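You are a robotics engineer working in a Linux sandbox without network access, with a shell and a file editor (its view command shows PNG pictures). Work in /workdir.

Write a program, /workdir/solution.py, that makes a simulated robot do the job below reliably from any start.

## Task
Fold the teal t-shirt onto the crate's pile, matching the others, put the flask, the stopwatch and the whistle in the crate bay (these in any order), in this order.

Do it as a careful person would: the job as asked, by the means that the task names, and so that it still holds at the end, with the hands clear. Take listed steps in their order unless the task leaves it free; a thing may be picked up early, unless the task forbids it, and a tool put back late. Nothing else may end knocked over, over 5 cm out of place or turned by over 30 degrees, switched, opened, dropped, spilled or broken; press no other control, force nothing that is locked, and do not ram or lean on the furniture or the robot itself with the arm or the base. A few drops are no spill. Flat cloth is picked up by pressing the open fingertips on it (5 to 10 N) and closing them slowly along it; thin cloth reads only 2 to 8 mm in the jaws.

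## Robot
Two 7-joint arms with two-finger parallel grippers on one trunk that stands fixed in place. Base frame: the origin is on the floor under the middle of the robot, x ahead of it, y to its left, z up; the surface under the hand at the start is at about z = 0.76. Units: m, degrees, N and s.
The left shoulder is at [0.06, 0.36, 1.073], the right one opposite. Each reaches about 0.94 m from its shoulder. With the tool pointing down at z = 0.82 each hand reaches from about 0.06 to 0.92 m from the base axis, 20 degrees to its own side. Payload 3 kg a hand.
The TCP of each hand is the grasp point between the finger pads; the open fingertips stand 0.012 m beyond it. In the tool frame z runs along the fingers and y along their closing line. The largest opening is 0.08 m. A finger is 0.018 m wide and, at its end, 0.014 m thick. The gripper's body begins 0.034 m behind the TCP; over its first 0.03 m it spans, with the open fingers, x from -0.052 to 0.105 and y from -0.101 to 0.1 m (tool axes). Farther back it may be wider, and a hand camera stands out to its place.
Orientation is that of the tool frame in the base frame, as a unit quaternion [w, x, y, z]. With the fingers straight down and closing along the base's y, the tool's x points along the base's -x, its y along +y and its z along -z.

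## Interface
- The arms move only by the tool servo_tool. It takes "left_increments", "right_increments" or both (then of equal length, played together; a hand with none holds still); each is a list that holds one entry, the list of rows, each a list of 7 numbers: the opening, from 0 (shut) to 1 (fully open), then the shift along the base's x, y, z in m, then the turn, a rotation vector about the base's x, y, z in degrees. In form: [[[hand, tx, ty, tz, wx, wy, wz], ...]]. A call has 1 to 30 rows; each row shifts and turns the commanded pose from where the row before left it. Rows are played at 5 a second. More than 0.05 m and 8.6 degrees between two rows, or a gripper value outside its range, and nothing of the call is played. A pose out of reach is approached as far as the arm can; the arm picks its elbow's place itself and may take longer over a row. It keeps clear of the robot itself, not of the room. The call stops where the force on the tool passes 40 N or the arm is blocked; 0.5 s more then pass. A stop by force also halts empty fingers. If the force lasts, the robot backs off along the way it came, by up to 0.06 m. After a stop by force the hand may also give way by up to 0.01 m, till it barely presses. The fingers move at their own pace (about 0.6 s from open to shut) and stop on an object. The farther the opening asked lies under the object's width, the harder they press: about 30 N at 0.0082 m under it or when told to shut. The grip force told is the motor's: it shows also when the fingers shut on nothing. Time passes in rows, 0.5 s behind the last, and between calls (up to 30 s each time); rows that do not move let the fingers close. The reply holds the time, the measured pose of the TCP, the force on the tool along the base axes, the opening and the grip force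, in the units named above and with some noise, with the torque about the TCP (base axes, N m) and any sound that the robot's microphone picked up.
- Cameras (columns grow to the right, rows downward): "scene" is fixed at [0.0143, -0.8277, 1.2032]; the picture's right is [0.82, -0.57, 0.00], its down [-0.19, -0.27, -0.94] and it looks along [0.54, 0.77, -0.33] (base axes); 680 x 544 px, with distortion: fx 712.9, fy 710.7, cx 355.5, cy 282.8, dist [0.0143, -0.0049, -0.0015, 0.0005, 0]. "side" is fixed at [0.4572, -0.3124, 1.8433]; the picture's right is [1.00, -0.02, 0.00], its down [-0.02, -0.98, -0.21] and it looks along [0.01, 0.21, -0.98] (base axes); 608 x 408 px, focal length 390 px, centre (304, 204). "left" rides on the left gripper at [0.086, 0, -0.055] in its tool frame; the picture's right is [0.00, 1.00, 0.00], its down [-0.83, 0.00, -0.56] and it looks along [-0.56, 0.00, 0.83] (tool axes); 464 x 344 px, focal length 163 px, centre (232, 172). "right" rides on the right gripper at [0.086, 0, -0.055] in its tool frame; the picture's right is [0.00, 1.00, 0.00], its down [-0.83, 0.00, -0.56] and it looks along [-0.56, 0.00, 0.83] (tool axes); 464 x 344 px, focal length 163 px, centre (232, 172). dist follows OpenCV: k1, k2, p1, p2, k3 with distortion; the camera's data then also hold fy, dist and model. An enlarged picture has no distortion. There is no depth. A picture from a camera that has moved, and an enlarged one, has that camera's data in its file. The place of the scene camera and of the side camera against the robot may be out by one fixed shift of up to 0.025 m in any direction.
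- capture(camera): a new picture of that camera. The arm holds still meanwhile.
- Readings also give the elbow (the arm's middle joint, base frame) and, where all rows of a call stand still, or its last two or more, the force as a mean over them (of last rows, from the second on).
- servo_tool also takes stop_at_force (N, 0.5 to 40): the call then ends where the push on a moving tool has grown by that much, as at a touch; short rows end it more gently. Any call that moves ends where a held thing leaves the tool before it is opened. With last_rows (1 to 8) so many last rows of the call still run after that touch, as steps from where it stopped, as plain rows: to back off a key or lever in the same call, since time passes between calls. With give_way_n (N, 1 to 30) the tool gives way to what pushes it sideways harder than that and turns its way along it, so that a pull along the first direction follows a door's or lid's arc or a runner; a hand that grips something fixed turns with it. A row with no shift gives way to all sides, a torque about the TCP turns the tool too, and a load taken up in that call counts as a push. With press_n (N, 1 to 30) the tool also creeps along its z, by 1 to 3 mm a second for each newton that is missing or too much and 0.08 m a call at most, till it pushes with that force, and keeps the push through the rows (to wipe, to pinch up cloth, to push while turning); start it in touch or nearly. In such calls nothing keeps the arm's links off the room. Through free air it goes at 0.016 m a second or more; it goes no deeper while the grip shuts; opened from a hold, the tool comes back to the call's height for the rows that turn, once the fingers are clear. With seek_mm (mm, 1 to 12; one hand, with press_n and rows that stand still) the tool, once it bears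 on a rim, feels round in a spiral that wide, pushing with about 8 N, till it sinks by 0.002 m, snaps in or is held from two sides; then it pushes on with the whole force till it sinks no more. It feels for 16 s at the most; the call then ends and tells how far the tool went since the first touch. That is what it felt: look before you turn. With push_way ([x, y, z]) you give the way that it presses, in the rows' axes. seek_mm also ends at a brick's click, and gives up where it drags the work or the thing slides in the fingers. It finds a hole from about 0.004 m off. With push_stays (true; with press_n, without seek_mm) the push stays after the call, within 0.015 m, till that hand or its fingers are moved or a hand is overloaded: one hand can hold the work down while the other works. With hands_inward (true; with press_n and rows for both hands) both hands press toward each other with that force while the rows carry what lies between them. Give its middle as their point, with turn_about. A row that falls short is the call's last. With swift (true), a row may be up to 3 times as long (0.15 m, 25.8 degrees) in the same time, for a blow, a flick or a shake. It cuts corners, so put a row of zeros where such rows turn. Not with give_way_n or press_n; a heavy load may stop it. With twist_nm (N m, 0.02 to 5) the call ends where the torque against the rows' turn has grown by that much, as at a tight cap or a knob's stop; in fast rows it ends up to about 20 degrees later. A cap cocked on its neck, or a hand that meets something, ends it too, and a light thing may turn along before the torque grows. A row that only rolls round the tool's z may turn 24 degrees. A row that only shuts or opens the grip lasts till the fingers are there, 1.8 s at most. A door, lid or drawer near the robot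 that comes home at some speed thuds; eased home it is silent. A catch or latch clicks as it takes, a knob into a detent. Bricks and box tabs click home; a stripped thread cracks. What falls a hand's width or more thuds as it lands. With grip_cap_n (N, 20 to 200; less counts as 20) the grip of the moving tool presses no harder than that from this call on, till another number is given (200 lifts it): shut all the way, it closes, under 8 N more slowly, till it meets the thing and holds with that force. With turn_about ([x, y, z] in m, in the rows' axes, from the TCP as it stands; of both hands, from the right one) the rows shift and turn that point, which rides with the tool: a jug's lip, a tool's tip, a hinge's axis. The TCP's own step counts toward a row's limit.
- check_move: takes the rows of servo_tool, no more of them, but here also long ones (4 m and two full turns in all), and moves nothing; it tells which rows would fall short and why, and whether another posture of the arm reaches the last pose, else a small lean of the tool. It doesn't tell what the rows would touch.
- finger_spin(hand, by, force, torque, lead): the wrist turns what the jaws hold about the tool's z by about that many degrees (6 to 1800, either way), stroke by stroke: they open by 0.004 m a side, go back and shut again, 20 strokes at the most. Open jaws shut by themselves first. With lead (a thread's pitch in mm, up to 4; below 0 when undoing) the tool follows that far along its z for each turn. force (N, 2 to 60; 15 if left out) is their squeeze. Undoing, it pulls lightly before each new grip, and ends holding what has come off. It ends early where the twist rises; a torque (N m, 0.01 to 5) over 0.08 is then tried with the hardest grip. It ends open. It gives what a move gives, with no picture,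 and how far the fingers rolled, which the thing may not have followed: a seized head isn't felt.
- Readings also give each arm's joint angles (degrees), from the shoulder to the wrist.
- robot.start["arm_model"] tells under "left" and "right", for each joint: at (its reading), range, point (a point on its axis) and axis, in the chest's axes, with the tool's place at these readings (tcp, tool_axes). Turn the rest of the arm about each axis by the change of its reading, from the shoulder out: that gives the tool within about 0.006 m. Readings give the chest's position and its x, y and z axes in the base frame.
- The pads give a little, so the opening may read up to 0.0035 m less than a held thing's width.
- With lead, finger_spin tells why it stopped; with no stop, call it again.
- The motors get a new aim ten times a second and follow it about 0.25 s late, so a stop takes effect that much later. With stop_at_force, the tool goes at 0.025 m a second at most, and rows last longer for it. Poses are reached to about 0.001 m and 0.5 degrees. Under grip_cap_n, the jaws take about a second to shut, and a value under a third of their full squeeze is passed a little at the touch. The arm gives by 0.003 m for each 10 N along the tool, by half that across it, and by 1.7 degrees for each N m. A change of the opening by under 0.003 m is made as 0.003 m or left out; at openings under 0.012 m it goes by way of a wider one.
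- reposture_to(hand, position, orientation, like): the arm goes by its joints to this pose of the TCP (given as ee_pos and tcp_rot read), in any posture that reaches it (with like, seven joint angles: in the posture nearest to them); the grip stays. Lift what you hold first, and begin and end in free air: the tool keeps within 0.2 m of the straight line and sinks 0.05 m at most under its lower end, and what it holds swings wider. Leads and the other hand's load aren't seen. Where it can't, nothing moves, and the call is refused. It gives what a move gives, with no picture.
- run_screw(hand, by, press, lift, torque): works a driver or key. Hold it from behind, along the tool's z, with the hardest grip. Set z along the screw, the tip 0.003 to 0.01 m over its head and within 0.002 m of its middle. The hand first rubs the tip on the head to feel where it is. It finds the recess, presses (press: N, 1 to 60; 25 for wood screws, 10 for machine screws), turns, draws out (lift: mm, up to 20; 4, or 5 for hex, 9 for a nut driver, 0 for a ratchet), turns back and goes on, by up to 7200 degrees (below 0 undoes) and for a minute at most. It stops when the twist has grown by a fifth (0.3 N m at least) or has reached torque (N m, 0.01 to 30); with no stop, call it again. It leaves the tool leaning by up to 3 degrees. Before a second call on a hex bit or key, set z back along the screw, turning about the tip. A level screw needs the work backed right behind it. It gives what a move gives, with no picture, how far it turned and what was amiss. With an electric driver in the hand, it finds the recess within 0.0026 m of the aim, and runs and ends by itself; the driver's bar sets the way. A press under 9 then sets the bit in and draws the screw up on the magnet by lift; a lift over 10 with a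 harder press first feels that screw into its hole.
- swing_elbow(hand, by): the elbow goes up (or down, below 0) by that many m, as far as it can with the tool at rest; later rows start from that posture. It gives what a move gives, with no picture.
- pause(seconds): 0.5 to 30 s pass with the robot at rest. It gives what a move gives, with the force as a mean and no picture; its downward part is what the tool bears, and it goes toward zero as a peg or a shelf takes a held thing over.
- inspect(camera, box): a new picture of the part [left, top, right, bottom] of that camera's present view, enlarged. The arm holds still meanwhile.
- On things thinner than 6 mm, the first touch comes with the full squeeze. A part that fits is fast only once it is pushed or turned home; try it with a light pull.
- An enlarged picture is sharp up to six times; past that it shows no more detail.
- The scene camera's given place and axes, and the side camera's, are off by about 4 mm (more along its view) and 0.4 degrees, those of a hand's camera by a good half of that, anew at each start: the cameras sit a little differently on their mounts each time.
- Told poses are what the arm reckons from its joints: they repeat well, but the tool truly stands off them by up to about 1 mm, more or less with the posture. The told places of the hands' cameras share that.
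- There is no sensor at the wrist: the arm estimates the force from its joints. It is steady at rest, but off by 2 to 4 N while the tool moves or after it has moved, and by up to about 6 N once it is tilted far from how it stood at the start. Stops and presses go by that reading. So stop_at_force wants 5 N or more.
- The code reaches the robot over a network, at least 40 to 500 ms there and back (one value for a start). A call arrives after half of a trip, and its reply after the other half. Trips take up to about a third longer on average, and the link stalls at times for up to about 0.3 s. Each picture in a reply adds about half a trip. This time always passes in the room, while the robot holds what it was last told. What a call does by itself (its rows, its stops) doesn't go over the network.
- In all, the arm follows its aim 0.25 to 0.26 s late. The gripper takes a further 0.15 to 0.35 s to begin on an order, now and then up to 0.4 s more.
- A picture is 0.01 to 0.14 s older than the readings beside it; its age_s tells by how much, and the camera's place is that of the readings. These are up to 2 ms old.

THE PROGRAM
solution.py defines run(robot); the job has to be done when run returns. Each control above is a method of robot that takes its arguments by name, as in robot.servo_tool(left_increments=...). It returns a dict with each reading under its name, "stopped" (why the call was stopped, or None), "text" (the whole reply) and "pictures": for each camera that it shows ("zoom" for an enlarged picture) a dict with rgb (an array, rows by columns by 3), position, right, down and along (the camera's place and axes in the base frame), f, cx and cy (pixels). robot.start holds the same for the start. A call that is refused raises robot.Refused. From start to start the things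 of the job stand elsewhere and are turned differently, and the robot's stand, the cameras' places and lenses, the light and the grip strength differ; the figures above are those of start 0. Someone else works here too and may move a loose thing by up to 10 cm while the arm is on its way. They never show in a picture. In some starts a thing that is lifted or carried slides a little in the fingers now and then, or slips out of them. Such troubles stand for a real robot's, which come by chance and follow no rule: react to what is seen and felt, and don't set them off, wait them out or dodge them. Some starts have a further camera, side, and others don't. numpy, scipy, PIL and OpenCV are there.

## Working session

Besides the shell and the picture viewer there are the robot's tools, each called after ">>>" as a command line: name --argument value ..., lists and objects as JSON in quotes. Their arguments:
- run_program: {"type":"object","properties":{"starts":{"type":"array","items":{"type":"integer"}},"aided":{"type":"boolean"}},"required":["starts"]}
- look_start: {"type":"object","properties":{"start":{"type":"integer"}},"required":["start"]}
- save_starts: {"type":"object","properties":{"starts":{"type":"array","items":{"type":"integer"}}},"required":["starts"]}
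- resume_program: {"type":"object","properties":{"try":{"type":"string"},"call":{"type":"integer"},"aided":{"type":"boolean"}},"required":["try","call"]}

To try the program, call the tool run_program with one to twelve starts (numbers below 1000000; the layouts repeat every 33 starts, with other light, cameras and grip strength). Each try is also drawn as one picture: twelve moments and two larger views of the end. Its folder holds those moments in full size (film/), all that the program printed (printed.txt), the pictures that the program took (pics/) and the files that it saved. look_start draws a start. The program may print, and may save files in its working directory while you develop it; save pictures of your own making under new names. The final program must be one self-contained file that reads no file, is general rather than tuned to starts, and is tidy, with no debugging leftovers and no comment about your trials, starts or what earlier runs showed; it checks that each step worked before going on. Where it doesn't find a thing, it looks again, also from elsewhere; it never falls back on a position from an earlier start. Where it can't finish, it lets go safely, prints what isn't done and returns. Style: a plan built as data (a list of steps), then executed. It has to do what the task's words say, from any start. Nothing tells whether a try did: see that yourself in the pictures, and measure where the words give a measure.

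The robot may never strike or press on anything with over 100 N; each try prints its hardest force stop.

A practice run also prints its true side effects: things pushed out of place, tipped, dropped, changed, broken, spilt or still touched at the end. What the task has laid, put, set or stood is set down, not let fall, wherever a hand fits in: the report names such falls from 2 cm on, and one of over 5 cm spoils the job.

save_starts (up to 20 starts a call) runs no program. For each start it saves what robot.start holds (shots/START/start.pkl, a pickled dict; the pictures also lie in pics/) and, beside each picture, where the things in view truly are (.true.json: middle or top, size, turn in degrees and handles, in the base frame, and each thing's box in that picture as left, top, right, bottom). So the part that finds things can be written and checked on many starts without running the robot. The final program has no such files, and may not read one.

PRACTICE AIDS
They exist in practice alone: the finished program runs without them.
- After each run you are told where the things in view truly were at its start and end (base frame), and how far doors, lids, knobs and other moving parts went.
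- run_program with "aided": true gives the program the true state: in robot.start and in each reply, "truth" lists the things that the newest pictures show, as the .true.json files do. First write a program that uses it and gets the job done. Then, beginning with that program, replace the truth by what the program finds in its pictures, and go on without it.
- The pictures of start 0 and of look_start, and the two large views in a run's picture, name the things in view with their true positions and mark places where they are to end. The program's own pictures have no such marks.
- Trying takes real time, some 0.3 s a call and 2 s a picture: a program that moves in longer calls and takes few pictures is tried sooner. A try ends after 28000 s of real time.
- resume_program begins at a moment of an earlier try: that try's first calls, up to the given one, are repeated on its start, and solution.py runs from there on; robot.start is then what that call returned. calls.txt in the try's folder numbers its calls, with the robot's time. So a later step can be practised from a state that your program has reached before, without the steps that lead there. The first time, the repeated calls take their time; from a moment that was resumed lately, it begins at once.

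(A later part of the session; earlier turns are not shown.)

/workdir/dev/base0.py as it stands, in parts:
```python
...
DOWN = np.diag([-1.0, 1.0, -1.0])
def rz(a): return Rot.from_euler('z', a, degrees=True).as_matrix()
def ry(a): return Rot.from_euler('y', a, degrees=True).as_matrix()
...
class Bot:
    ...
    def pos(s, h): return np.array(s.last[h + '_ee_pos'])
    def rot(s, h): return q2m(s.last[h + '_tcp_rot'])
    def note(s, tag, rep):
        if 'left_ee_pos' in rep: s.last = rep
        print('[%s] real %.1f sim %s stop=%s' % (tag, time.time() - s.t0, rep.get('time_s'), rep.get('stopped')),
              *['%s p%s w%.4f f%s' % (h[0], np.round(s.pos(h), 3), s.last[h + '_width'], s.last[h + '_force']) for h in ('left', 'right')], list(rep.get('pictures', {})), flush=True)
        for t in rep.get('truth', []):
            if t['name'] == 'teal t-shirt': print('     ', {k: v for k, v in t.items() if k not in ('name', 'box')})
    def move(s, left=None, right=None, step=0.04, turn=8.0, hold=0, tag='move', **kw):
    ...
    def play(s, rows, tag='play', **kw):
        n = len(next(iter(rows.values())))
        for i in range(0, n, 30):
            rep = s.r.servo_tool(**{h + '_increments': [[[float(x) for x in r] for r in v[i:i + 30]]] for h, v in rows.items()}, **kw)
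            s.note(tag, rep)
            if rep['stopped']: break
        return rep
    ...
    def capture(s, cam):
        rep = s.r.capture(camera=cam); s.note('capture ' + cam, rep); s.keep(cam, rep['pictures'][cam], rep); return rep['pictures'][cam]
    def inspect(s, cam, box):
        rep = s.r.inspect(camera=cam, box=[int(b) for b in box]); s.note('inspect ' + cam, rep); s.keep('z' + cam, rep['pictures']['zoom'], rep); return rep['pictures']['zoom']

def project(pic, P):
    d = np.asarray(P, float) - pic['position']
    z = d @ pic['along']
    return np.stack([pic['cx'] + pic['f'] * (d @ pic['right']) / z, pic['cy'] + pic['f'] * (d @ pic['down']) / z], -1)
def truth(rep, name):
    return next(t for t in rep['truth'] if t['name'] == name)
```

View /workdir/runs/003_start0/film.png

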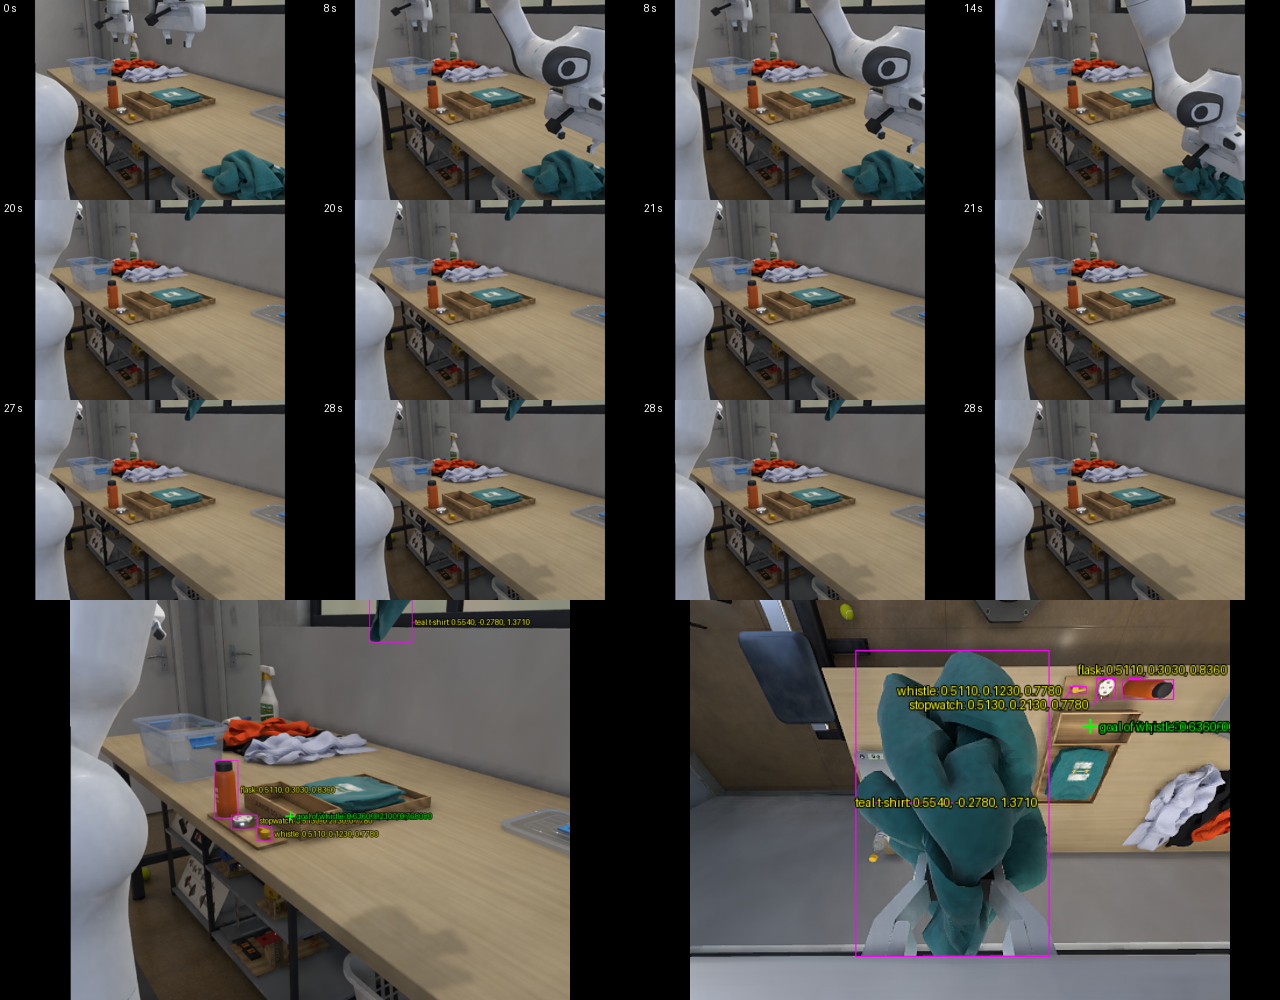

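```bash
cd /workdir/runs/003_start0/pics; python3 -c "
import cv2,numpy as np
a=[cv2.resize(cv2.imread(f),None,fx=2,fy=2,interpolation=cv2.INTER_CUBIC) for f in ['003_zoom.png','005_zoom.png','014_left.png','002_left.png']]
cv2.imwrite('/workdir/tmp/a.png',np.vstack([np.hstack(a[:2]),np.hstack(a[2:])]))"; which gcc g++ cc clang tcc rustc go as ld; python3 -c "import numba" ; python3 -c "import mujoco"; python3 -c "import torch"; python3 -c "import sklearn"; python3 -c "import matplotlib"; python3 -c "import skimage"; ls $(python3 -c "import numpy,os;print(os.path.dirname(os.path.dirname(numpy.__file__)))"); lscpu | head -30
```

```text
OpenGL
PIL
__pycache__
absl
absl_py-2.2.2.dist-info
etils
etils-1.12.0.dist-info
fsspec
fsspec-2024.12.0.dist-info
glfw
glfw-2.10.0.dist-info
importlib_resources
importlib_resources-6.4.4.dist-info
mujoco
mujoco-3.10.0.dist-info
mujoco.libs
numpy
numpy-2.3.5.dist-info
numpy.libs
pillow-12.3.0.dist-info
pillow.libs
pyopengl-3.1.10.dist-info
scipy
scipy-1.16.1.dist-info
scipy.libs
typing_extensions-4.15.0.dist-info
typing_extensions.py
zipp
zipp-3.21.0.dist-infowhich: no gcc in (/usr/local/sbin:/usr/local/bin:/usr/sbin:/usr/bin:/sbin:/bin)
which: no g++ in (/usr/local/sbin:/usr/local/bin:/usr/sbin:/usr/bin:/sbin:/bin)
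which: no cc in (/usr/local/sbin:/usr/local/bin:/usr/sbin:/usr/bin:/sbin:/bin)
which: no clang in (/usr/local/sbin:/usr/local/bin:/usr/sbin:/usr/bin:/sbin:/bin)
which: no tcc in (/usr/local/sbin:/usr/local/bin:/usr/sbin:/usr/bin:/sbin:/bin)
which: no rustc in (/usr/local/sbin:/usr/local/bin:/usr/sbin:/usr/bin:/sbin:/bin)
which: no go in (/usr/local/sbin:/usr/local/bin:/usr/sbin:/usr/bin:/sbin:/bin)
which: no as in (/usr/local/sbin:/usr/local/bin:/usr/sbin:/usr/bin:/sbin:/bin)
which: no ld in (/usr/local/sbin:/usr/local/bin:/usr/sbin:/usr/bin:/sbin:/bin)
Traceback (most recent call last):
  File "<string>", line 1, in <module>
    import numba
ModuleNotFoundError: No module named 'numba'
Traceback (most recent call last):
  File "<string>", line 1, in <module>
    import torch
ModuleNotFoundError: No module named 'torch'
Traceback (most recent call last):
  File "<string>", line 1, in <module>
    import sklearn
ModuleNotFoundError: No module named 'sklearn'
Traceback (most recent call last):
  File "<string>", line 1, in <module>
    import matplotlib
ModuleNotFoundError: No module named 'matplotlib'
Traceback (most recent call last):
  File "<string>", line 1, in <module>
    import skimage
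ModuleNotFoundError: No module named 'skimage'
bash: lscpu: command not found
```

View /workdir/tmp/a.png

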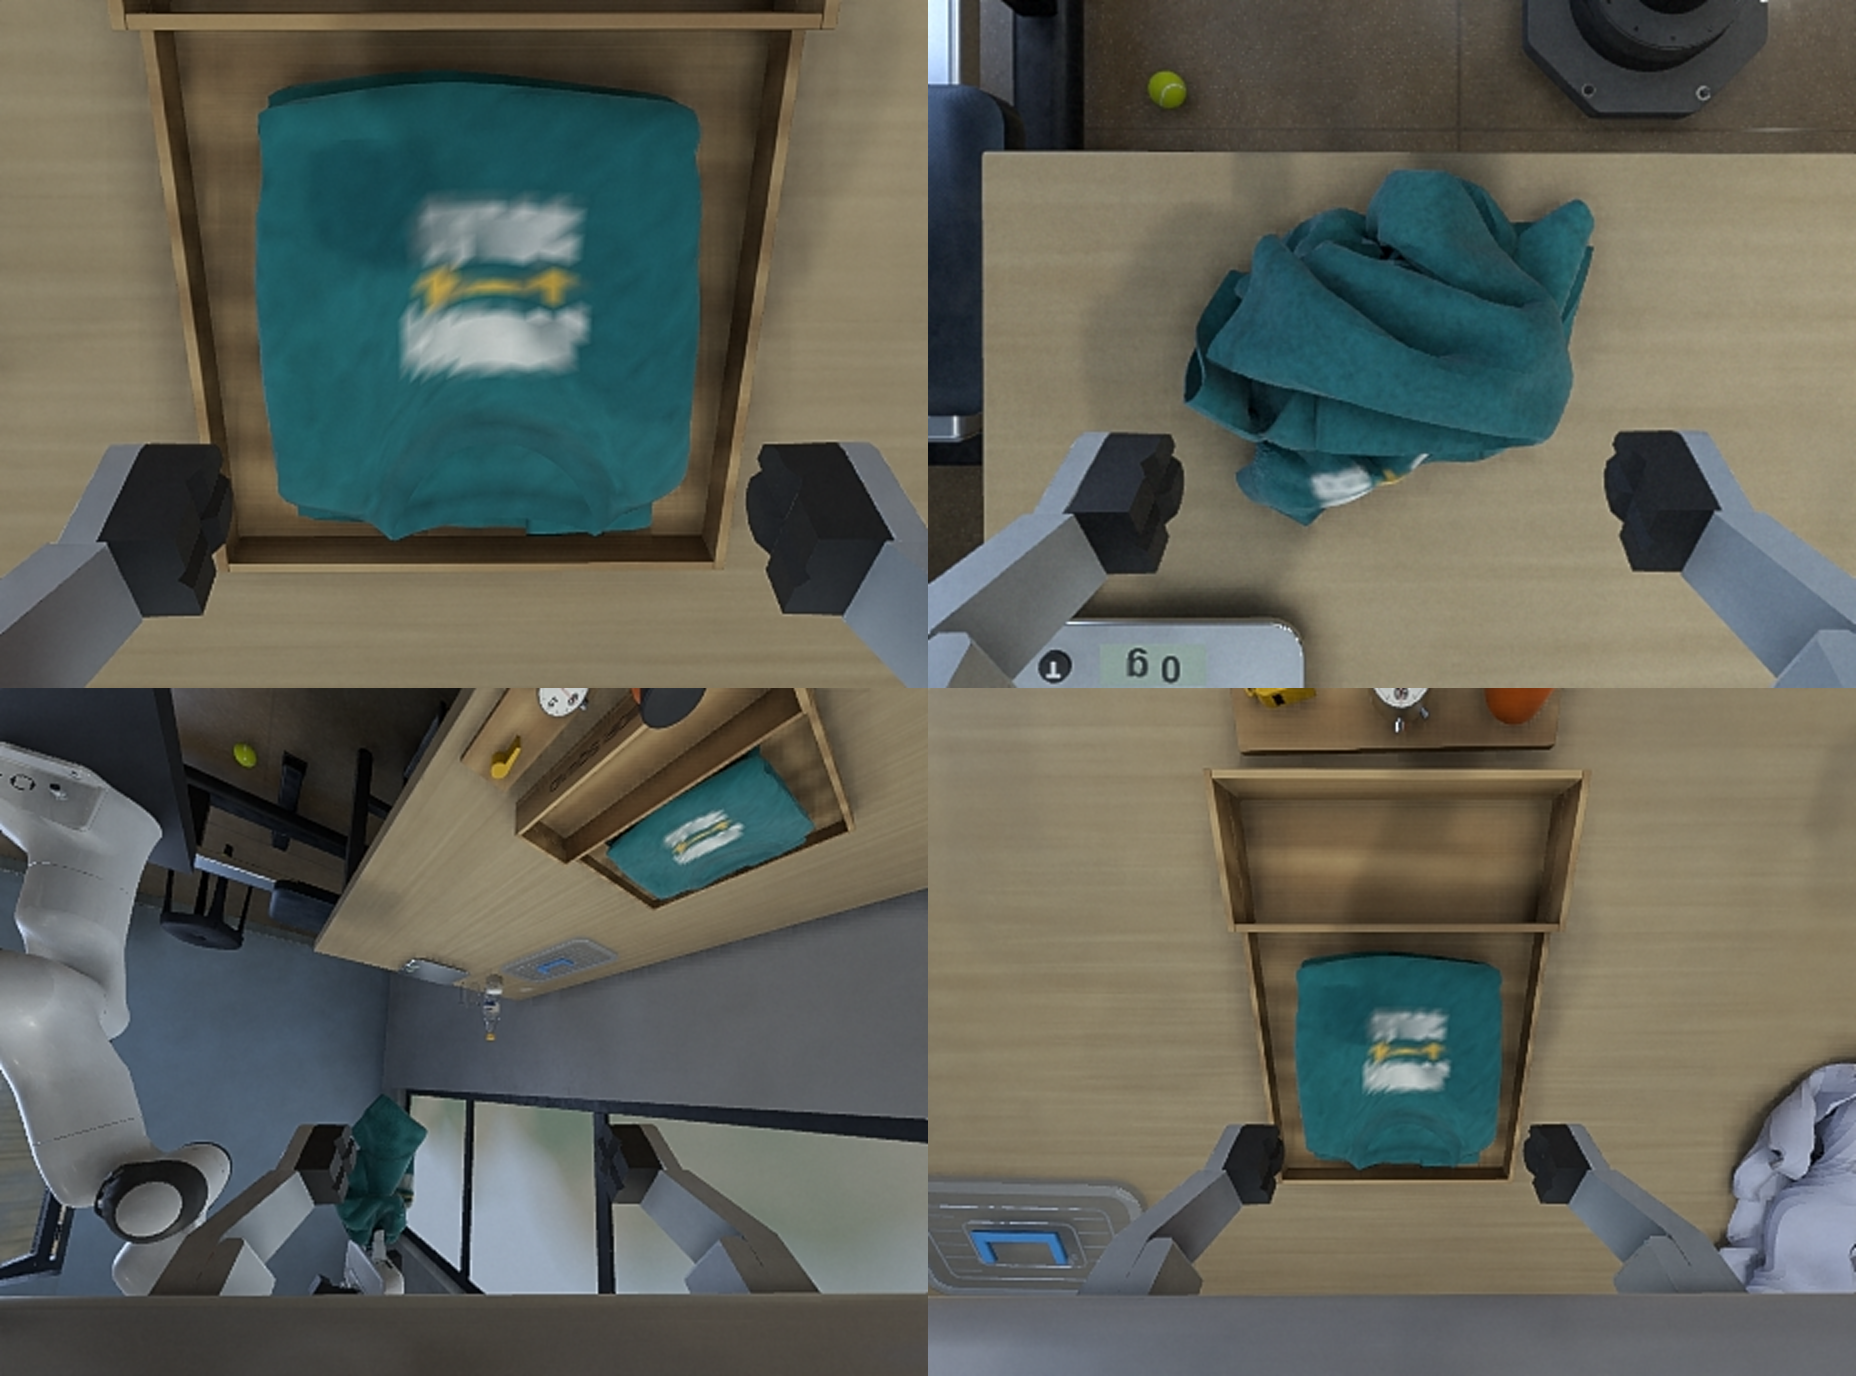

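```bash
cd /workdir; cat > dev/which.py <<'E'
import pickle,sys
# prints a lookup (development only) from scene-camera position to start number
T={}
import os
for s in sorted(int(x) for x in os.listdir('/workdir/shots')):
    d=pickle.load(open(f'/workdir/shots/{s}/start.pkl','rb'))
    T[s]=[round(float(x),3) for x in d['pictures']['scene']['position']]
print('STARTS =',T)
print('''def which(robot):
    p = robot.start['pictures']['scene']['position']
    return min(STARTS, key=lambda s: np.linalg.norm(p - STARTS[s]))
''')
E
cat > dev/p2.py <<'E'
import os
def pinch(b, h, p, R, op=0.6, z=0.785):
    b.move(**{h: ([p[0], p[1], z], R, op)}, step=0.03, tag='down')
    rows = [[op, 0, 0, 0, 0, 0, 0]] * 3 + [[op * (1 - (i + 1) / 5), 0, 0, 0, 0, 0, 0] for i in range(5)] + [[0, 0, 0, 0, 0, 0, 0]] * 2
    b.grip[h] = 0.0
    return b.play({h: rows}, 'pinch', press_n=7)

def two_sleeves(b, robot):
    sh = truth(robot.start, 'teal t-shirt'); oc = np.array(sh['own_corners']); c = np.array(sh['centre'])
    a, d = oc[2] + [0.01, -0.01, 0], oc[3] + [-0.015, 0.005, 0]
    b.move(right=([a[0], a[1], 0.90], rz(90) @ DOWN, 0.6), left=([d[0], d[1] + 0.15, 0.98], rz(-90) @ DOWN, 0.6), step=0.05)
    b.capture('right')
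    pinch(b, 'right', a, rz(90) @ DOWN)
    b.move(right=([a[0], a[1] - 0.08, 0.86], rz(90) @ DOWN))
    rep = robot.capture(camera='left'); b.note('cap', rep)
    oc = np.array(truth(rep, 'teal t-shirt')['own_corners']); d = oc[3] + [-0.015, 0.005, 0]
    b.move(left=([d[0], d[1], 0.88], rz(-90) @ DOWN), step=0.05)
    pinch(b, 'left', d, rz(-90) @ DOWN)
    b.move(left=([0.5, 0.0, 1.1], rz(-90) @ DOWN), right=([0.5, -0.35, 1.1], rz(90) @ DOWN), step=0.05)
    b.move(left=([0.5, 0.05, 1.35], rz(-90) @ DOWN), right=([0.5, -0.40, 1.35], rz(90) @ DOWN), step=0.05)
    b.capture('side'); b.capture('scene')
    sk = [[0, 0, 0, 0.08, 0, 0, 0], [0, 0, 0, -0.08, 0, 0, 0]] * 3
    b.play({'left': sk, 'right': sk}, 'shake', swift=True)
    b.capture('side'); b.capture('left')
    b.move(left=([0.33, 0.05, 1.15], None), right=([0.33, -0.40, 1.15], None), step=0.05)
    b.move(left=([0.40, 0.05, 0.90], None), right=([0.40, -0.40, 0.90], None), step=0.05)
    b.capture('scene')
    b.move(left=([0.72, 0.05, 0.85], None), right=([0.72, -0.40, 0.85], None), step=0.05)
    b.move(left=(None, None, 1.0), right=(None, None, 1.0))
    b.move(left=([0.5, 0.3, 1.15], DOWN), right=([0.6, -0.2, 1.15], ry(20) @ DOWN), step=0.05)
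    b.capture('right'); b.capture('side')
    rep = robot.pause(seconds=3); b.note('pause', rep)
    rep = robot.pause(seconds=3); b.note('pause', rep)

def one_sleeve(b, robot):
    sh = truth(robot.start, 'teal t-shirt'); oc = np.array(sh['own_corners']); c = np.array(sh['centre'])
    a = oc[2] + [0.01, -0.01, 0]
    b.move(right=([a[0], a[1], 0.90], rz(90) @ DOWN, 0.6), left=([0.5, 0.2, 1.1], rz(-90) @ ry(-40) @ DOWN), step=0.05)
    pinch(b, 'right', a, rz(90) @ DOWN)
    b.move(right=([a[0], a[1] + 0.1, 1.1], rz(90) @ DOWN), step=0.05)
    b.move(right=([0.45, -0.3, 1.42], rz(90) @ DOWN), step=0.05)
    b.capture('left')
    sk = [[0, 0, 0, -0.1, 0, 0, 0], [0, 0, 0, 0.1, 0, 0, 0]] * 3
    b.play({'right': sk}, 'shake', swift=True)
    p = b.capture('left'); u = project(p, [0.45, -0.3, 1.1])
    b.inspect('left', [u[0] - 130, u[1] - 130, u[0] + 130, u[1] + 130])
    b.capture('scene')

def survey(b, robot):
    bay = truth(robot.start, 'crate bay'); o = np.array(bay['top']); W = rz(bay['yaw'] + 90)
    for k, rows in enumerate([[[0.0, 0, 0, 0, 0, 0, 0]], [[1.0, 0, 0, 0, 0, 0, 0]], [[0.5, 0, 0, 0.001, 0, 0, 0]], [[0.5, 0, 0, 0, 0, 0, 0]] * 5, [[0.5 - 0.1 * i, 0, 0, 0, 0, 0, 0] for i in range(6)], [[1.0, 0, 0, 0.01, 0, 0, 0]] * 5, [[1.0, 0, 0, -0.01, 0, 0, 0]] * 5]):
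        b.play({'left': rows}, 'timing%d' % k)
    b.move(left=([0.45, 0.33, 1.3], ry(10) @ DOWN), right=([0.45, -0.33, 1.3], ry(10) @ DOWN), step=0.05)
    b.capture('left'); b.capture('right')
    sh = {'left': np.array([0.06, 0.36, 1.073]), 'right': np.array([0.06, -0.36, 1.073])}
    for name, q in (('bay', o + W @ [-0.05, 0, 0]), ('free', o + W @ [0.05, -0.5, 0])):
        h = min(sh, key=lambda k: np.linalg.norm(sh[k] - q))
        home = b.pos(h), b.rot(h)
        b.move(**{h: ([q[0], q[1], 1.12], W @ ry(15) @ DOWN)}, step=0.05)
        p = b.capture(h); u = project(p, q)
        b.inspect(h, [u[0] - 116, u[1] - 86, u[0] + 116, u[1] + 86])
        b.move(**{h: home}, step=0.05)

def run(robot):
    b = Bot(robot); s = which(robot)
    print('start', s, 'wall', time.time(), os.getcwd(), os.cpu_count())
    {8: two_sleeves, 9: one_sleeve}.get(s, survey)(b, robot)
    print('end wall', time.time())
E
(cat dev/base0.py; python3 dev/which.py; cat dev/p2.py) > solution.py
```

```text
(no output)
```

>>> run_program --starts '[8,9,2,3,5,12,25,27,28,1,6,14]' --aided true

```text
start 8: the program ran to its end; ended at 45 s after 26 calls; force stops 0; side effects: none; picture: runs/004_start8/film.png
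truly, at the start (base frame, m): teal t-shirt middle [0.498, -0.35, 0.79], its own corners (two of the hem, then the upper outer ends) [[0.42, -0.329, 0.762], [0.487, -0.378, 0.765], [0.486, -0.435, 0.761], [0.443, -0.26, 0.761]], the middle of its top edge [0.597, -0.375, 0.769], 18% lying open; flask middle [0.417, 0.323, 0.836], turned -101.0 degrees; crate bay top [0.536, 0.26, 0.768], turned -90.0 degrees; stopwatch middle [0.414, 0.233, 0.778], turned -93.0 degrees; whistle middle [0.406, 0.143, 0.778], turned -81.0 degrees; squad crate middle [0.68, 0.26, 0.787], turned -90.0 degrees; folded teal t-shirt middle [0.732, 0.264, 0.799], turned -89.0 degrees; gear board middle [0.413, 0.23, 0.764], turned -93.0 degrees; folded teal t-shirt middle [0.73, 0.261, 0.778], turned -91.0 degrees; table box right latch middle [0.583, 0.658, 0.879], turned to 148.0 degrees (shut 0.0, open 150.0)
truly, at the end (base frame, m): teal t-shirt middle [0.663, -0.156, 0.766], its own corners (two of the hem, then the upper outer ends) [[0.464, 0.02, 0.774], [0.454, -0.321, 0.773], [0.75, -0.4, 0.776], [0.735, 0.09, 0.771]], the middle of its top edge [0.623, -0.167, 0.762], 69% lying open; flask middle [0.417, 0.323, 0.836], turned -101.0 degrees; crate bay top [0.536, 0.26, 0.768], turned -90.0 degrees; stopwatch middle [0.414, 0.233, 0.778], turned -93.0 degrees; whistle middle [0.406, 0.143, 0.778], turned -81.0 degrees; gear board middle [0.413, 0.23, 0.764], turned -93.0 degrees; squad crate middle [0.68, 0.26, 0.787], turned -90.0 degrees; folded teal t-shirt middle [0.732, 0.264, 0.799], turned -89.0 degrees; folded teal t-shirt middle [0.73, 0.261, 0.778], turned -91.0 degrees
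truly, parts that move: table box right latch turns from 0 (shut) to 150 (open) degrees: 148 at the start, 148 to 148 on the way, 148 at the end; kitchen scale tare button slides from 0 (shut) to 2 (open) mm: -0 at the start, -0 to -0 on the way, -0 at the end; dial turns from 0 (shut) to 355 (open) degrees: 0 at the start, 0 to 0 on the way, 0 at the end; table box carry handle turns from 0 (shut) to 92 (open) degrees: -0 at the start, -0 to -0 on the way, -0 at the end
[[0.464, 0.02, 0.774], [0.454, -0.321, 0.773], [0.75, -0.4, 0.776], [0.735, 0.09, 0.771]], 'lies_open': 0.69, 'neck': [0.623, -0.167, 0.762]}
[move] real 353.5 sim 37.5 stop=None l p[0.5   0.3   1.149] w0.0795 f[0.7, -0.3, -0.7] r p[ 0.601 -0.2    1.149] w0.0800 f[-0.5, 0.9, 0.9] []
      {'centre': [0.663, -0.156, 0.766], 'corners': [[0.454, -0.321, 0.773], [0.764, -0.406, 0.765], [0.783, 0.066, 0.774], [0.464, 0.02, 0.774]], 'top_z': 0.799, 'own_corners': [[0.464, 0.02, 0.774], [0.454, -0.321, 0.773], [0.75, -0.4, 0.776], [0.735, 0.09, 0.771]], 'lies_open': 0.69, 'neck': [0.623, -0.167, 0.762]}
[capture right] real 354.4 sim None stop=None l p[0.5   0.3   1.149] w0.0795 f[0.7, -0.3, -0.7] r p[ 0.601 -0.2    1.149] w0.0800 f[-0.5, 0.9, 0.9] ['right']
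      {'centre': [0.663, -0.156, 0.766], 'corners': [[0.454, -0.321, 0.773], [0.764, -0.406, 0.765], [0.783, 0.066, 0.774], [0.464, 0.02, 0.774]], 'top_z': 0.799, 'own_corners': [[0.464, 0.02, 0.774], [0.454, -0.321, 0.773], [0.75, -0.4, 0.776], [0.735, 0.09, 0.771]], 'lies_open': 0.69, 'neck': [0.623, -0.167, 0.762]}
[capture side] real 355.3 sim None stop=None l p[0.5   0.3   1.149] w0.0795 f[0.7, -0.3, -0.7] r p[ 0.601 -0.2    1.149] w0.0800 f[-0.5, 0.9, 0.9] ['side']
      {'centre': [0.663, -0.156, 0.766], 'corners': [[0.454, -0.321, 0.773], [0.764, -0.406, 0.765], [0.783, 0.066, 0.774], [0.464, 0.02, 0.774]], 'top_z': 0.799, 'own_corners': [[0.464, 0.02, 0.774], [0.454, -0.321, 0.773], [0.75, -0.4, 0.776], [0.735, 0.09, 0.771]], 'lies_open': 0.69, 'neck': [0.623, -0.167, 0.762]}
[pause] real 358.1 sim 41.5 stop=None l p[0.5  0.3  1.15] w0.0795 f[1.0, -0.2, -0.5] r p[ 0.6  -0.2   1.15] w0.0800 f[-0.5, 0.5, 0.5] []
      {'centre': [0.663, -0.156, 0.766], 'corners': [[0.454, -0.321, 0.773], [0.764, -0.406, 0.765], [0.783, 0.066, 0.774], [0.464, 0.02, 0.774]], 'top_z': 0.799, 'own_corners': [[0.464, 0.02, 0.774], [0.454, -0.321, 0.773], [0.75, -0.4, 0.776], [0.735, 0.09, 0.771]], 'lies_open': 0.69, 'neck': [0.623, -0.167, 0.762]}
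[pause] real 361.8 sim 45.2 stop=None l p[0.5  0.3  1.15] w0.0795 f[1.1, -0.1, -0.5] r p[ 0.6  -0.2   1.15] w0.0800 f[-0.5, 0.6, 0.5] []
      {'centre': [0.663, -0.156, 0.766], 'corners': [[0.454, -0.321, 0.773], [0.764, -0.406, 0.765], [0.783, 0.066, 0.774], [0.464, 0.02, 0.774]], 'top_z': 0.799, 'own_corners': [[0.464, 0.02, 0.774], [0.454, -0.321, 0.773], [0.75, -0.4, 0.776], [0.735, 0.09, 0.771]], 'lies_open': 0.69, 'neck': [0.623, -0.167, 0.762]}
end wall 1798341321.8361187

start 9: the program crashed; ended at 17 s after 9 calls; force stops 0; side effects: js tee is still touched; picture: runs/004_start9/film.png
truly, at the start (base frame, m): teal t-shirt middle [0.432, -0.471, 0.79], its own corners (two of the hem, then the upper outer ends) [[0.354, -0.451, 0.762], [0.421, -0.5, 0.765], [0.421, -0.557, 0.761], [0.377, -0.382, 0.761]], the middle of its top edge [0.532, -0.496, 0.769], 18% lying open; flask middle [0.374, 0.285, 0.836], turned -101.0 degrees; crate bay top [0.487, 0.212, 0.768], turned -91.0 degrees; stopwatch middle [0.371, 0.195, 0.778], turned -93.0 degrees; whistle middle [0.362, 0.106, 0.778], turned -81.0 degrees; folded teal t-shirt middle [0.683, 0.214, 0.799], turned -90.0 degrees; folded teal t-shirt middle [0.68, 0.211, 0.778], turned -91.0 degrees; squad crate middle [0.631, 0.21, 0.787], turned -91.0 degrees; gear board middle [0.369, 0.192, 0.764], turned -93.0 degrees; table box right latch middle [0.486, 0.596, 0.879], turned to 148.0 degrees (shut 0.0, open 150.0)
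truly, at the end (base frame, m): teal t-shirt middle [0.457, -0.286, 1.124], its own corners (two of the hem, then the upper outer ends) [[0.384, -0.323, 0.874], [0.416, -0.343, 1.05], [0.449, -0.292, 1.404], [0.491, -0.245, 0.906]], the middle of its top edge [0.395, -0.231, 1.159], 9% lying open; flask middle [0.374, 0.285, 0.836], turned -101.0 degrees; crate bay top [0.487, 0.212, 0.768], turned -91.0 degrees; stopwatch middle [0.371, 0.195, 0.778], turned -93.0 degrees; whistle middle [0.362, 0.106, 0.778], turned -81.0 degrees; squad crate middle [0.631, 0.21, 0.787], turned -91.0 degrees; folded teal t-shirt middle [0.683, 0.214, 0.799], turned -90.0 degrees; gear board middle [0.369, 0.192, 0.764], turned -93.0 degrees; folded teal t-shirt middle [0.68, 0.211, 0.778], turned -91.0 degrees
truly, parts that move: table box right latch turns from 0 (shut) to 150 (open) degrees: 148 at the start, 148 to 148 on the way, 148 at the end; kitchen scale tare button slides from 0 (shut) to 2 (open) mm: -0 at the start, -0 to -0 on the way, -0 at the end
, 'neck': [0.465, -0.198, 1.163]}
[capture left] real 120.4 sim None stop=None l p[0.5   0.2   1.101] w0.0800 f[1.2, 1.0, 1.9] r p[ 0.45 -0.3   1.42] w0.0050 f[0.5, -0.4, -1.1] ['left']
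      {'centre': [0.459, -0.276, 1.127], 'corners': [[0.51, -0.363, 1.057], [0.567, -0.26, 0.958], [0.43, -0.178, 1.11], [0.347, -0.306, 0.902]], 'top_z': 1.418, 'own_corners': [[0.355, -0.3, 0.883], [0.519, -0.361, 1.059], [0.449, -0.292, 1.404], [0.477, -0.239, 0.911]], 'lies_open': 0.11, 'neck': [0.451, -0.191, 1.163]}
[shake] real 141.9 sim 15.9 stop=None l p[0.5 0.2 1.1] w0.0800 f[2.0, 1.0, 0.3] r p[ 0.45  -0.301  1.42 ] w0.0050 f[0.0, -0.7, -0.8] []
      {'centre': [0.456, -0.285, 1.124], 'corners': [[0.531, -0.328, 0.953], [0.532, -0.288, 0.931], [0.393, -0.208, 1.21], [0.377, -0.329, 0.893]], 'top_z': 1.419, 'own_corners': [[0.38, -0.32, 0.875], [0.414, -0.343, 1.051], [0.448, -0.292, 1.404], [0.489, -0.244, 0.906]], 'lies_open': 0.09, 'neck': [0.392, -0.23, 1.16]}
[capture left] real 145.6 sim None stop=None l p[0.5 0.2 1.1] w0.0800 f[2.0, 1.0, 0.3] r p[ 0.45  -0.301  1.42 ] w0.0050 f[0.0, -0.7, -0.8] ['left']
      {'centre': [0.456, -0.286, 1.124], 'corners': [[0.378, -0.33, 0.893], [0.536, -0.331, 0.951], [0.503, -0.253, 0.901], [0.394, -0.209, 1.209]], 'top_z': 1.419, 'own_corners': [[0.38, -0.321, 0.874], [0.413, -0.34, 1.05], [0.449, -0.292, 1.404], [0.489, -0.247, 0.905]], 'lies_open': 0.09, 'neck': [0.394, -0.231, 1.159]}
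Traceback (most recent call last):
  File "solution.py", line 125, in run
    {8: two_sleeves, 9: one_sleeve}.get(s, survey)(b, robot)
    ~~~~~~~~~~~~~~~~~~~~~~~~~~~~~~~~~~~~~~~~~~~~~~^^^^^^^^^^
  File "solution.py", line 104, in one_sleeve
    b.inspect('left', [u[0] - 130, u[1] - 130, u[0] + 130, u[1] + 130])
    ~~~~~~~~~^^^^^^^^^^^^^^^^^^^^^^^^^^^^^^^^^^^^^^^^^^^^^^^^^^^^^^^^^^
  File "solution.py", line 46, in inspect
    rep = s.r.inspect(camera=cam, box=[int(b) for b in box]); s.note('inspect ' + cam, rep); s.keep('z' + cam, rep['pictures']['zoom'], rep); return rep['pictures']['zoom']
Refused: 352 is not a number from 0 to 344

start 2: the program ran to its end; ended at 31 s after 18 calls; force stops 0; side effects: none; picture: runs/004_start2/film.png
truly, at the start (base frame, m): teal t-shirt middle [0.787, 0.192, 0.79], its own corners (two of the hem, then the upper outer ends) [[0.711, 0.167, 0.762], [0.793, 0.161, 0.765], [0.824, 0.113, 0.761], [0.692, 0.236, 0.761]], the middle of its top edge [0.884, 0.225, 0.769], 18% lying open; flask middle [0.269, 0.607, 0.836], turned -57.0 degrees; crate bay top [0.407, 0.634, 0.768], turned -45.0 degrees; stopwatch middle [0.329, 0.539, 0.778], turned -49.0 degrees; whistle middle [0.385, 0.47, 0.778], turned -37.0 degrees; table box right latch middle [0.131, 0.891, 0.879], turned to 148.0 degrees (shut 0.0, open 150.0); storage box middle [0.034, 1.035, 0.84], turned -56.0 degrees
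truly, at the end (base frame, m): teal t-shirt middle [0.787, 0.192, 0.79], its own corners (two of the hem, then the upper outer ends) [[0.711, 0.167, 0.762], [0.793, 0.161, 0.765], [0.824, 0.113, 0.761], [0.692, 0.236, 0.761]], the middle of its top edge [0.884, 0.225, 0.769], 18% lying open; flask middle [0.269, 0.607, 0.836], turned -57.0 degrees; crate bay top [0.407, 0.634, 0.768], turned -45.0 degrees; stopwatch middle [0.329, 0.539, 0.778], turned -49.0 degrees; whistle middle [0.385, 0.47, 0.778], turned -37.0 degrees
truly, parts that move: table box right latch turns from 0 (shut) to 150 (open) degrees: 148 at the start, 148 to 148 on the way, 148 at the end
 [[0.711, 0.167, 0.762], [0.793, 0.161, 0.765], [0.824, 0.113, 0.761], [0.692, 0.236, 0.761]], 'lies_open': 0.18, 'neck': [0.884, 0.225, 0.769]}
[move] real 25.8 sim 24.2 stop=None l p[0.45  0.332 1.3  ] w0.0799 f[-1.4, -1.4, -0.1] r p[ 0.45  -0.329  1.3  ] w0.0799 f[-0.5, -0.3, 0.0] []
      {'centre': [0.787, 0.192, 0.79], 'corners': [[0.836, 0.098, 0.773], [0.902, 0.223, 0.766], [0.732, 0.276, 0.769], [0.657, 0.221, 0.775]], 'top_z': 0.848, 'own_corners': [[0.711, 0.167, 0.762], [0.793, 0.161, 0.765], [0.824, 0.113, 0.761], [0.692, 0.236, 0.761]], 'lies_open': 0.18, 'neck': [0.884, 0.225, 0.769]}
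[move] real 30.6 sim 27.6 stop=None l p[0.772 0.316 1.13 ] w0.0799 f[-1.6, -1.0, 1.2] r p[ 0.45 -0.33  1.3 ] w0.0799 f[-1.3, -1.4, -1.0] []
      {'centre': [0.787, 0.192, 0.79], 'corners': [[0.836, 0.098, 0.773], [0.902, 0.223, 0.766], [0.732, 0.276, 0.769], [0.657, 0.221, 0.775]], 'top_z': 0.848, 'own_corners': [[0.711, 0.167, 0.762], [0.793, 0.161, 0.765], [0.824, 0.113, 0.761], [0.692, 0.236, 0.761]], 'lies_open': 0.18, 'neck': [0.884, 0.225, 0.769]}
[capture left] real 31.8 sim None stop=None l p[0.772 0.316 1.13 ] w0.0799 f[-1.6, -1.0, 1.2] r p[ 0.45 -0.33  1.3 ] w0.0799 f[-1.3, -1.4, -1.0] ['left']
      {'centre': [0.787, 0.192, 0.79], 'corners': [[0.836, 0.098, 0.773], [0.902, 0.223, 0.766], [0.732, 0.276, 0.769], [0.657, 0.221, 0.775]], 'top_z': 0.848, 'own_corners': [[0.711, 0.167, 0.762], [0.793, 0.161, 0.765], [0.824, 0.113, 0.761], [0.692, 0.236, 0.761]], 'lies_open': 0.18, 'neck': [0.884, 0.225, 0.769]}
[inspect left] real 32.7 sim None stop=None l p[0.772 0.316 1.13 ] w0.0799 f[-1.6, -1.0, 1.2] r p[ 0.45 -0.33  1.3 ] w0.0799 f[-1.3, -1.4, -1.0] ['zoom']
      {'centre': [0.787, 0.192, 0.79], 'corners': [[0.836, 0.098, 0.773], [0.902, 0.223, 0.766], [0.732, 0.276, 0.769], [0.657, 0.221, 0.775]], 'top_z': 0.848, 'own_corners': [[0.711, 0.167, 0.762], [0.793, 0.161, 0.765], [0.824, 0.113, 0.761], [0.692, 0.236, 0.761]], 'lies_open': 0.18, 'neck': [0.884, 0.225, 0.769]}
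[move] real 35.6 sim 31.1 stop=None l p[0.45  0.332 1.3  ] w0.0799 f[0.2, -0.3, -0.4] r p[ 0.451 -0.33   1.3  ] w0.0799 f[-0.4, 1.6, -0.6] []
      {'centre': [0.787, 0.192, 0.79], 'corners': [[0.836, 0.098, 0.773], [0.902, 0.223, 0.766], [0.732, 0.276, 0.769], [0.657, 0.221, 0.775]], 'top_z': 0.848, 'own_corners': [[0.711, 0.167, 0.762], [0.793, 0.161, 0.765], [0.824, 0.113, 0.761], [0.692, 0.236, 0.761]], 'lies_open': 0.18, 'neck': [0.884, 0.225, 0.769]}
end wall 1798340952.790483

start 3: the program ran to its end; ended at 23 s after 18 calls; force stops 0; side effects: none; picture: runs/004_start3/film.png
truly, at the start (base frame, m): teal t-shirt middle [0.675, -0.328, 0.79], its own corners (two of the hem, then the upper outer ends) [[0.6, -0.299, 0.762], [0.661, -0.355, 0.765], [0.653, -0.412, 0.761], [0.63, -0.233, 0.761]], the middle of its top edge [0.771, -0.364, 0.769], 18% lying open; flask middle [0.613, 0.393, 0.836], turned -98.0 degrees; crate bay top [0.736, 0.31, 0.768], turned -90.0 degrees; stopwatch middle [0.614, 0.303, 0.778], turned -90.0 degrees; whistle middle [0.611, 0.214, 0.778], turned -78.0 degrees; gear board middle [0.613, 0.3, 0.764], turned -90.0 degrees
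truly, at the end (base frame, m): teal t-shirt middle [0.675, -0.328, 0.79], its own corners (two of the hem, then the upper outer ends) [[0.6, -0.299, 0.762], [0.661, -0.355, 0.765], [0.653, -0.412, 0.761], [0.63, -0.233, 0.761]], the middle of its top edge [0.771, -0.364, 0.769], 18% lying open; flask middle [0.613, 0.393, 0.836], turned -98.0 degrees; crate bay top [0.736, 0.31, 0.768], turned -90.0 degrees; stopwatch middle [0.614, 0.303, 0.778], turned -90.0 degrees; whistle middle [0.611, 0.214, 0.778], turned -78.0 degrees
355, 0.765], [0.653, -0.412, 0.761], [0.63, -0.233, 0.761]], 'lies_open': 0.18, 'neck': [0.771, -0.364, 0.769]}
[move] real 20.7 sim 18.2 stop=None l p[0.45  0.331 1.299] w0.0798 f[0.9, -0.2, -1.6] r p[ 0.451 -0.33   1.3  ] w0.0800 f[2.0, 1.4, -3.4] []
      {'centre': [0.675, -0.328, 0.79], 'corners': [[0.653, -0.432, 0.773], [0.783, -0.377, 0.766], [0.687, -0.228, 0.769], [0.593, -0.223, 0.775]], 'top_z': 0.848, 'own_corners': [[0.6, -0.299, 0.762], [0.661, -0.355, 0.765], [0.653, -0.412, 0.761], [0.63, -0.233, 0.761]], 'lies_open': 0.18, 'neck': [0.771, -0.364, 0.769]}
[move] real 23.7 sim 20.6 stop=None l p[0.45  0.331 1.3  ] w0.0798 f[0.6, 0.5, -0.9] r p[ 0.736 -0.21   1.147] w0.0800 f[0.2, 0.9, -2.6] []
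      {'centre': [0.675, -0.328, 0.79], 'corners': [[0.653, -0.432, 0.773], [0.783, -0.377, 0.766], [0.687, -0.228, 0.769], [0.593, -0.223, 0.775]], 'top_z': 0.848, 'own_corners': [[0.6, -0.299, 0.762], [0.661, -0.355, 0.765], [0.653, -0.412, 0.761], [0.63, -0.233, 0.761]], 'lies_open': 0.18, 'neck': [0.771, -0.364, 0.769]}
[capture right] real 24.5 sim None stop=None l p[0.45  0.331 1.3  ] w0.0798 f[0.6, 0.5, -0.9] r p[ 0.736 -0.21   1.147] w0.0800 f[0.2, 0.9, -2.6] ['right']
      {'centre': [0.675, -0.328, 0.79], 'corners': [[0.653, -0.432, 0.773], [0.783, -0.377, 0.766], [0.687, -0.228, 0.769], [0.593, -0.223, 0.775]], 'top_z': 0.848, 'own_corners': [[0.6, -0.299, 0.762], [0.661, -0.355, 0.765], [0.653, -0.412, 0.761], [0.63, -0.233, 0.761]], 'lies_open': 0.18, 'neck': [0.771, -0.364, 0.769]}
[inspect right] real 25.1 sim None stop=None l p[0.45  0.331 1.3  ] w0.0798 f[0.6, 0.5, -0.9] r p[ 0.736 -0.21   1.147] w0.0800 f[0.2, 0.9, -2.6] ['zoom']
      {'centre': [0.675, -0.328, 0.79], 'corners': [[0.653, -0.432, 0.773], [0.783, -0.377, 0.766], [0.687, -0.228, 0.769], [0.593, -0.223, 0.775]], 'top_z': 0.848, 'own_corners': [[0.6, -0.299, 0.762], [0.661, -0.355, 0.765], [0.653, -0.412, 0.761], [0.63, -0.233, 0.761]], 'lies_open': 0.18, 'neck': [0.771, -0.364, 0.769]}
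[move] real 27.6 sim 23.2 stop=None l p[0.45  0.331 1.3  ] w0.0798 f[1.0, 0.8, -1.9] r p[ 0.45  -0.33   1.299] w0.0800 f[0.6, 0.2, -4.3] []
      {'centre': [0.675, -0.328, 0.79], 'corners': [[0.653, -0.432, 0.773], [0.783, -0.377, 0.766], [0.687, -0.228, 0.769], [0.593, -0.223, 0.775]], 'top_z': 0.848, 'own_corners': [[0.6, -0.299, 0.762], [0.661, -0.355, 0.765], [0.653, -0.412, 0.761], [0.63, -0.233, 0.761]], 'lies_open': 0.18, 'neck': [0.771, -0.364, 0.769]}
end wall 1798340945.31682

start 5: the program ran to its end; ended at 22 s after 18 calls; force stops 0; side effects: none; picture: runs/004_start5/film.png
truly, at the start (base frame, m): teal t-shirt middle [0.294, -0.697, 0.79], its own corners (two of the hem, then the upper outer ends) [[0.245, -0.633, 0.762], [0.267, -0.712, 0.765], [0.231, -0.757, 0.761], [0.306, -0.593, 0.761]], the middle of its top edge [0.356, -0.778, 0.769], 18% lying open; flask middle [0.687, -0.12, 0.836], turned -145.0 degrees; crate bay top [0.704, -0.266, 0.768], turned -135.0 degrees; stopwatch middle [0.622, -0.183, 0.778], turned -137.0 degrees; whistle middle [0.555, -0.241, 0.778], turned -125.0 degrees
truly, at the end (base frame, m): teal t-shirt middle [0.294, -0.697, 0.79], its own corners (two of the hem, then the upper outer ends) [[0.245, -0.633, 0.762], [0.267, -0.712, 0.765], [0.231, -0.757, 0.761], [0.306, -0.593, 0.761]], the middle of its top edge [0.356, -0.778, 0.769], 18% lying open; flask middle [0.687, -0.12, 0.836], turned -145.0 degrees; crate bay top [0.704, -0.266, 0.768], turned -135.0 degrees; stopwatch middle [0.622, -0.183, 0.778], turned -137.0 degrees; whistle middle [0.555, -0.241, 0.778], turned -125.0 degrees
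 0.765], [0.231, -0.757, 0.761], [0.306, -0.593, 0.761]], 'lies_open': 0.18, 'neck': [0.356, -0.778, 0.769]}
[move] real 18.7 sim 17.7 stop=None l p[0.451 0.33  1.3  ] w0.0800 f[1.8, 0.4, 0.4] r p[ 0.45  -0.33   1.299] w0.0800 f[1.7, -0.4, -1.4] []
      {'centre': [0.294, -0.697, 0.79], 'corners': [[0.22, -0.774, 0.773], [0.36, -0.795, 0.766], [0.356, -0.618, 0.769], [0.279, -0.564, 0.775]], 'top_z': 0.848, 'own_corners': [[0.245, -0.633, 0.762], [0.267, -0.712, 0.765], [0.231, -0.757, 0.761], [0.306, -0.593, 0.761]], 'lies_open': 0.18, 'neck': [0.356, -0.778, 0.769]}
[move] real 22.1 sim 19.8 stop=None l p[0.45  0.33  1.301] w0.0800 f[2.1, 1.4, 0.2] r p[ 0.384 -0.656  1.121] w0.0800 f[1.5, 2.1, -0.4] []
      {'centre': [0.294, -0.697, 0.79], 'corners': [[0.22, -0.774, 0.773], [0.36, -0.795, 0.766], [0.356, -0.618, 0.769], [0.279, -0.564, 0.775]], 'top_z': 0.848, 'own_corners': [[0.245, -0.633, 0.762], [0.267, -0.712, 0.765], [0.231, -0.757, 0.761], [0.306, -0.593, 0.761]], 'lies_open': 0.18, 'neck': [0.356, -0.778, 0.769]}
[capture right] real 22.9 sim None stop=None l p[0.45  0.33  1.301] w0.0800 f[2.1, 1.4, 0.2] r p[ 0.384 -0.656  1.121] w0.0800 f[1.5, 2.1, -0.4] ['right']
      {'centre': [0.294, -0.697, 0.79], 'corners': [[0.22, -0.774, 0.773], [0.36, -0.795, 0.766], [0.356, -0.618, 0.769], [0.279, -0.564, 0.775]], 'top_z': 0.848, 'own_corners': [[0.245, -0.633, 0.762], [0.267, -0.712, 0.765], [0.231, -0.757, 0.761], [0.306, -0.593, 0.761]], 'lies_open': 0.18, 'neck': [0.356, -0.778, 0.769]}
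[inspect right] real 23.5 sim None stop=None l p[0.45  0.33  1.301] w0.0800 f[2.1, 1.4, 0.2] r p[ 0.384 -0.656  1.121] w0.0800 f[1.5, 2.1, -0.4] ['zoom']
      {'centre': [0.294, -0.697, 0.79], 'corners': [[0.22, -0.774, 0.773], [0.36, -0.795, 0.766], [0.356, -0.618, 0.769], [0.279, -0.564, 0.775]], 'top_z': 0.848, 'own_corners': [[0.245, -0.633, 0.762], [0.267, -0.712, 0.765], [0.231, -0.757, 0.761], [0.306, -0.593, 0.761]], 'lies_open': 0.18, 'neck': [0.356, -0.778, 0.769]}
[move] real 25.6 sim 22.2 stop=None l p[0.45  0.33  1.301] w0.0800 f[1.6, 1.9, 0.1] r p[ 0.452 -0.33   1.298] w0.0800 f[1.9, -1.9, -1.6] []
      {'centre': [0.294, -0.697, 0.79], 'corners': [[0.22, -0.774, 0.773], [0.36, -0.795, 0.766], [0.356, -0.618, 0.769], [0.279, -0.564, 0.775]], 'top_z': 0.848, 'own_corners': [[0.245, -0.633, 0.762], [0.267, -0.712, 0.765], [0.231, -0.757, 0.761], [0.306, -0.593, 0.761]], 'lies_open': 0.18, 'neck': [0.356, -0.778, 0.769]}
end wall 1798340941.7179294

start 12: the program ran to its end; ended at 26 s after 18 calls; force stops 0; side effects: none; picture: runs/004_start12/film.png
truly, at the start (base frame, m): teal t-shirt middle [0.576, 0.059, 0.79], its own corners (two of the hem, then the upper outer ends) [[0.498, 0.079, 0.762], [0.565, 0.03, 0.765], [0.565, -0.026, 0.761], [0.52, 0.148, 0.761]], the middle of its top edge [0.676, 0.035, 0.769], 18% lying open; flask middle [0.51, 0.716, 0.836], turned -98.0 degrees; crate bay top [0.636, 0.66, 0.768], turned -90.0 degrees; stopwatch middle [0.511, 0.626, 0.778], turned -90.0 degrees; whistle middle [0.508, 0.536, 0.778], turned -78.0 degrees; gear board middle [0.51, 0.623, 0.764], turned -90.0 degrees
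truly, at the end (base frame, m): teal t-shirt middle [0.576, 0.059, 0.79], its own corners (two of the hem, then the upper outer ends) [[0.498, 0.079, 0.762], [0.565, 0.03, 0.765], [0.565, -0.026, 0.761], [0.52, 0.148, 0.761]], the middle of its top edge [0.676, 0.035, 0.769], 18% lying open; flask middle [0.51, 0.716, 0.836], turned -98.0 degrees; crate bay top [0.636, 0.66, 0.768], turned -90.0 degrees; stopwatch middle [0.511, 0.626, 0.778], turned -90.0 degrees; whistle middle [0.508, 0.536, 0.778], turned -78.0 degrees
, 'own_corners': [[0.498, 0.079, 0.762], [0.565, 0.03, 0.765], [0.565, -0.026, 0.761], [0.52, 0.148, 0.761]], 'lies_open': 0.18, 'neck': [0.676, 0.035, 0.769]}
[move] real 20.4 sim 19.8 stop=None l p[0.45 0.33 1.3 ] w0.0795 f[-1.4, -0.6, 0.2] r p[ 0.45  -0.33   1.301] w0.0799 f[-1.2, -0.2, -0.3] []
      {'centre': [0.576, 0.059, 0.79], 'corners': [[0.567, -0.046, 0.773], [0.69, 0.024, 0.766], [0.576, 0.16, 0.769], [0.482, 0.154, 0.775]], 'top_z': 0.848, 'own_corners': [[0.498, 0.079, 0.762], [0.565, 0.03, 0.765], [0.565, -0.026, 0.761], [0.52, 0.148, 0.761]], 'lies_open': 0.18, 'neck': [0.676, 0.035, 0.769]}
[move] real 23.0 sim 22.6 stop=None l p[0.685 0.16  1.12 ] w0.0795 f[-0.5, -0.1, -1.2] r p[ 0.45 -0.33  1.3 ] w0.0799 f[-1.1, -0.9, 0.2] []
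      {'centre': [0.576, 0.059, 0.79], 'corners': [[0.567, -0.046, 0.773], [0.69, 0.024, 0.766], [0.576, 0.16, 0.769], [0.482, 0.154, 0.775]], 'top_z': 0.848, 'own_corners': [[0.498, 0.079, 0.762], [0.565, 0.03, 0.765], [0.565, -0.026, 0.761], [0.52, 0.148, 0.761]], 'lies_open': 0.18, 'neck': [0.676, 0.035, 0.769]}
[capture left] real 24.3 sim None stop=None l p[0.685 0.16  1.12 ] w0.0795 f[-0.5, -0.1, -1.2] r p[ 0.45 -0.33  1.3 ] w0.0799 f[-1.1, -0.9, 0.2] ['left']
      {'centre': [0.576, 0.059, 0.79], 'corners': [[0.567, -0.046, 0.773], [0.69, 0.024, 0.766], [0.576, 0.16, 0.769], [0.482, 0.154, 0.775]], 'top_z': 0.848, 'own_corners': [[0.498, 0.079, 0.762], [0.565, 0.03, 0.765], [0.565, -0.026, 0.761], [0.52, 0.148, 0.761]], 'lies_open': 0.18, 'neck': [0.676, 0.035, 0.769]}
[inspect left] real 25.0 sim None stop=None l p[0.685 0.16  1.12 ] w0.0795 f[-0.5, -0.1, -1.2] r p[ 0.45 -0.33  1.3 ] w0.0799 f[-1.1, -0.9, 0.2] ['zoom']
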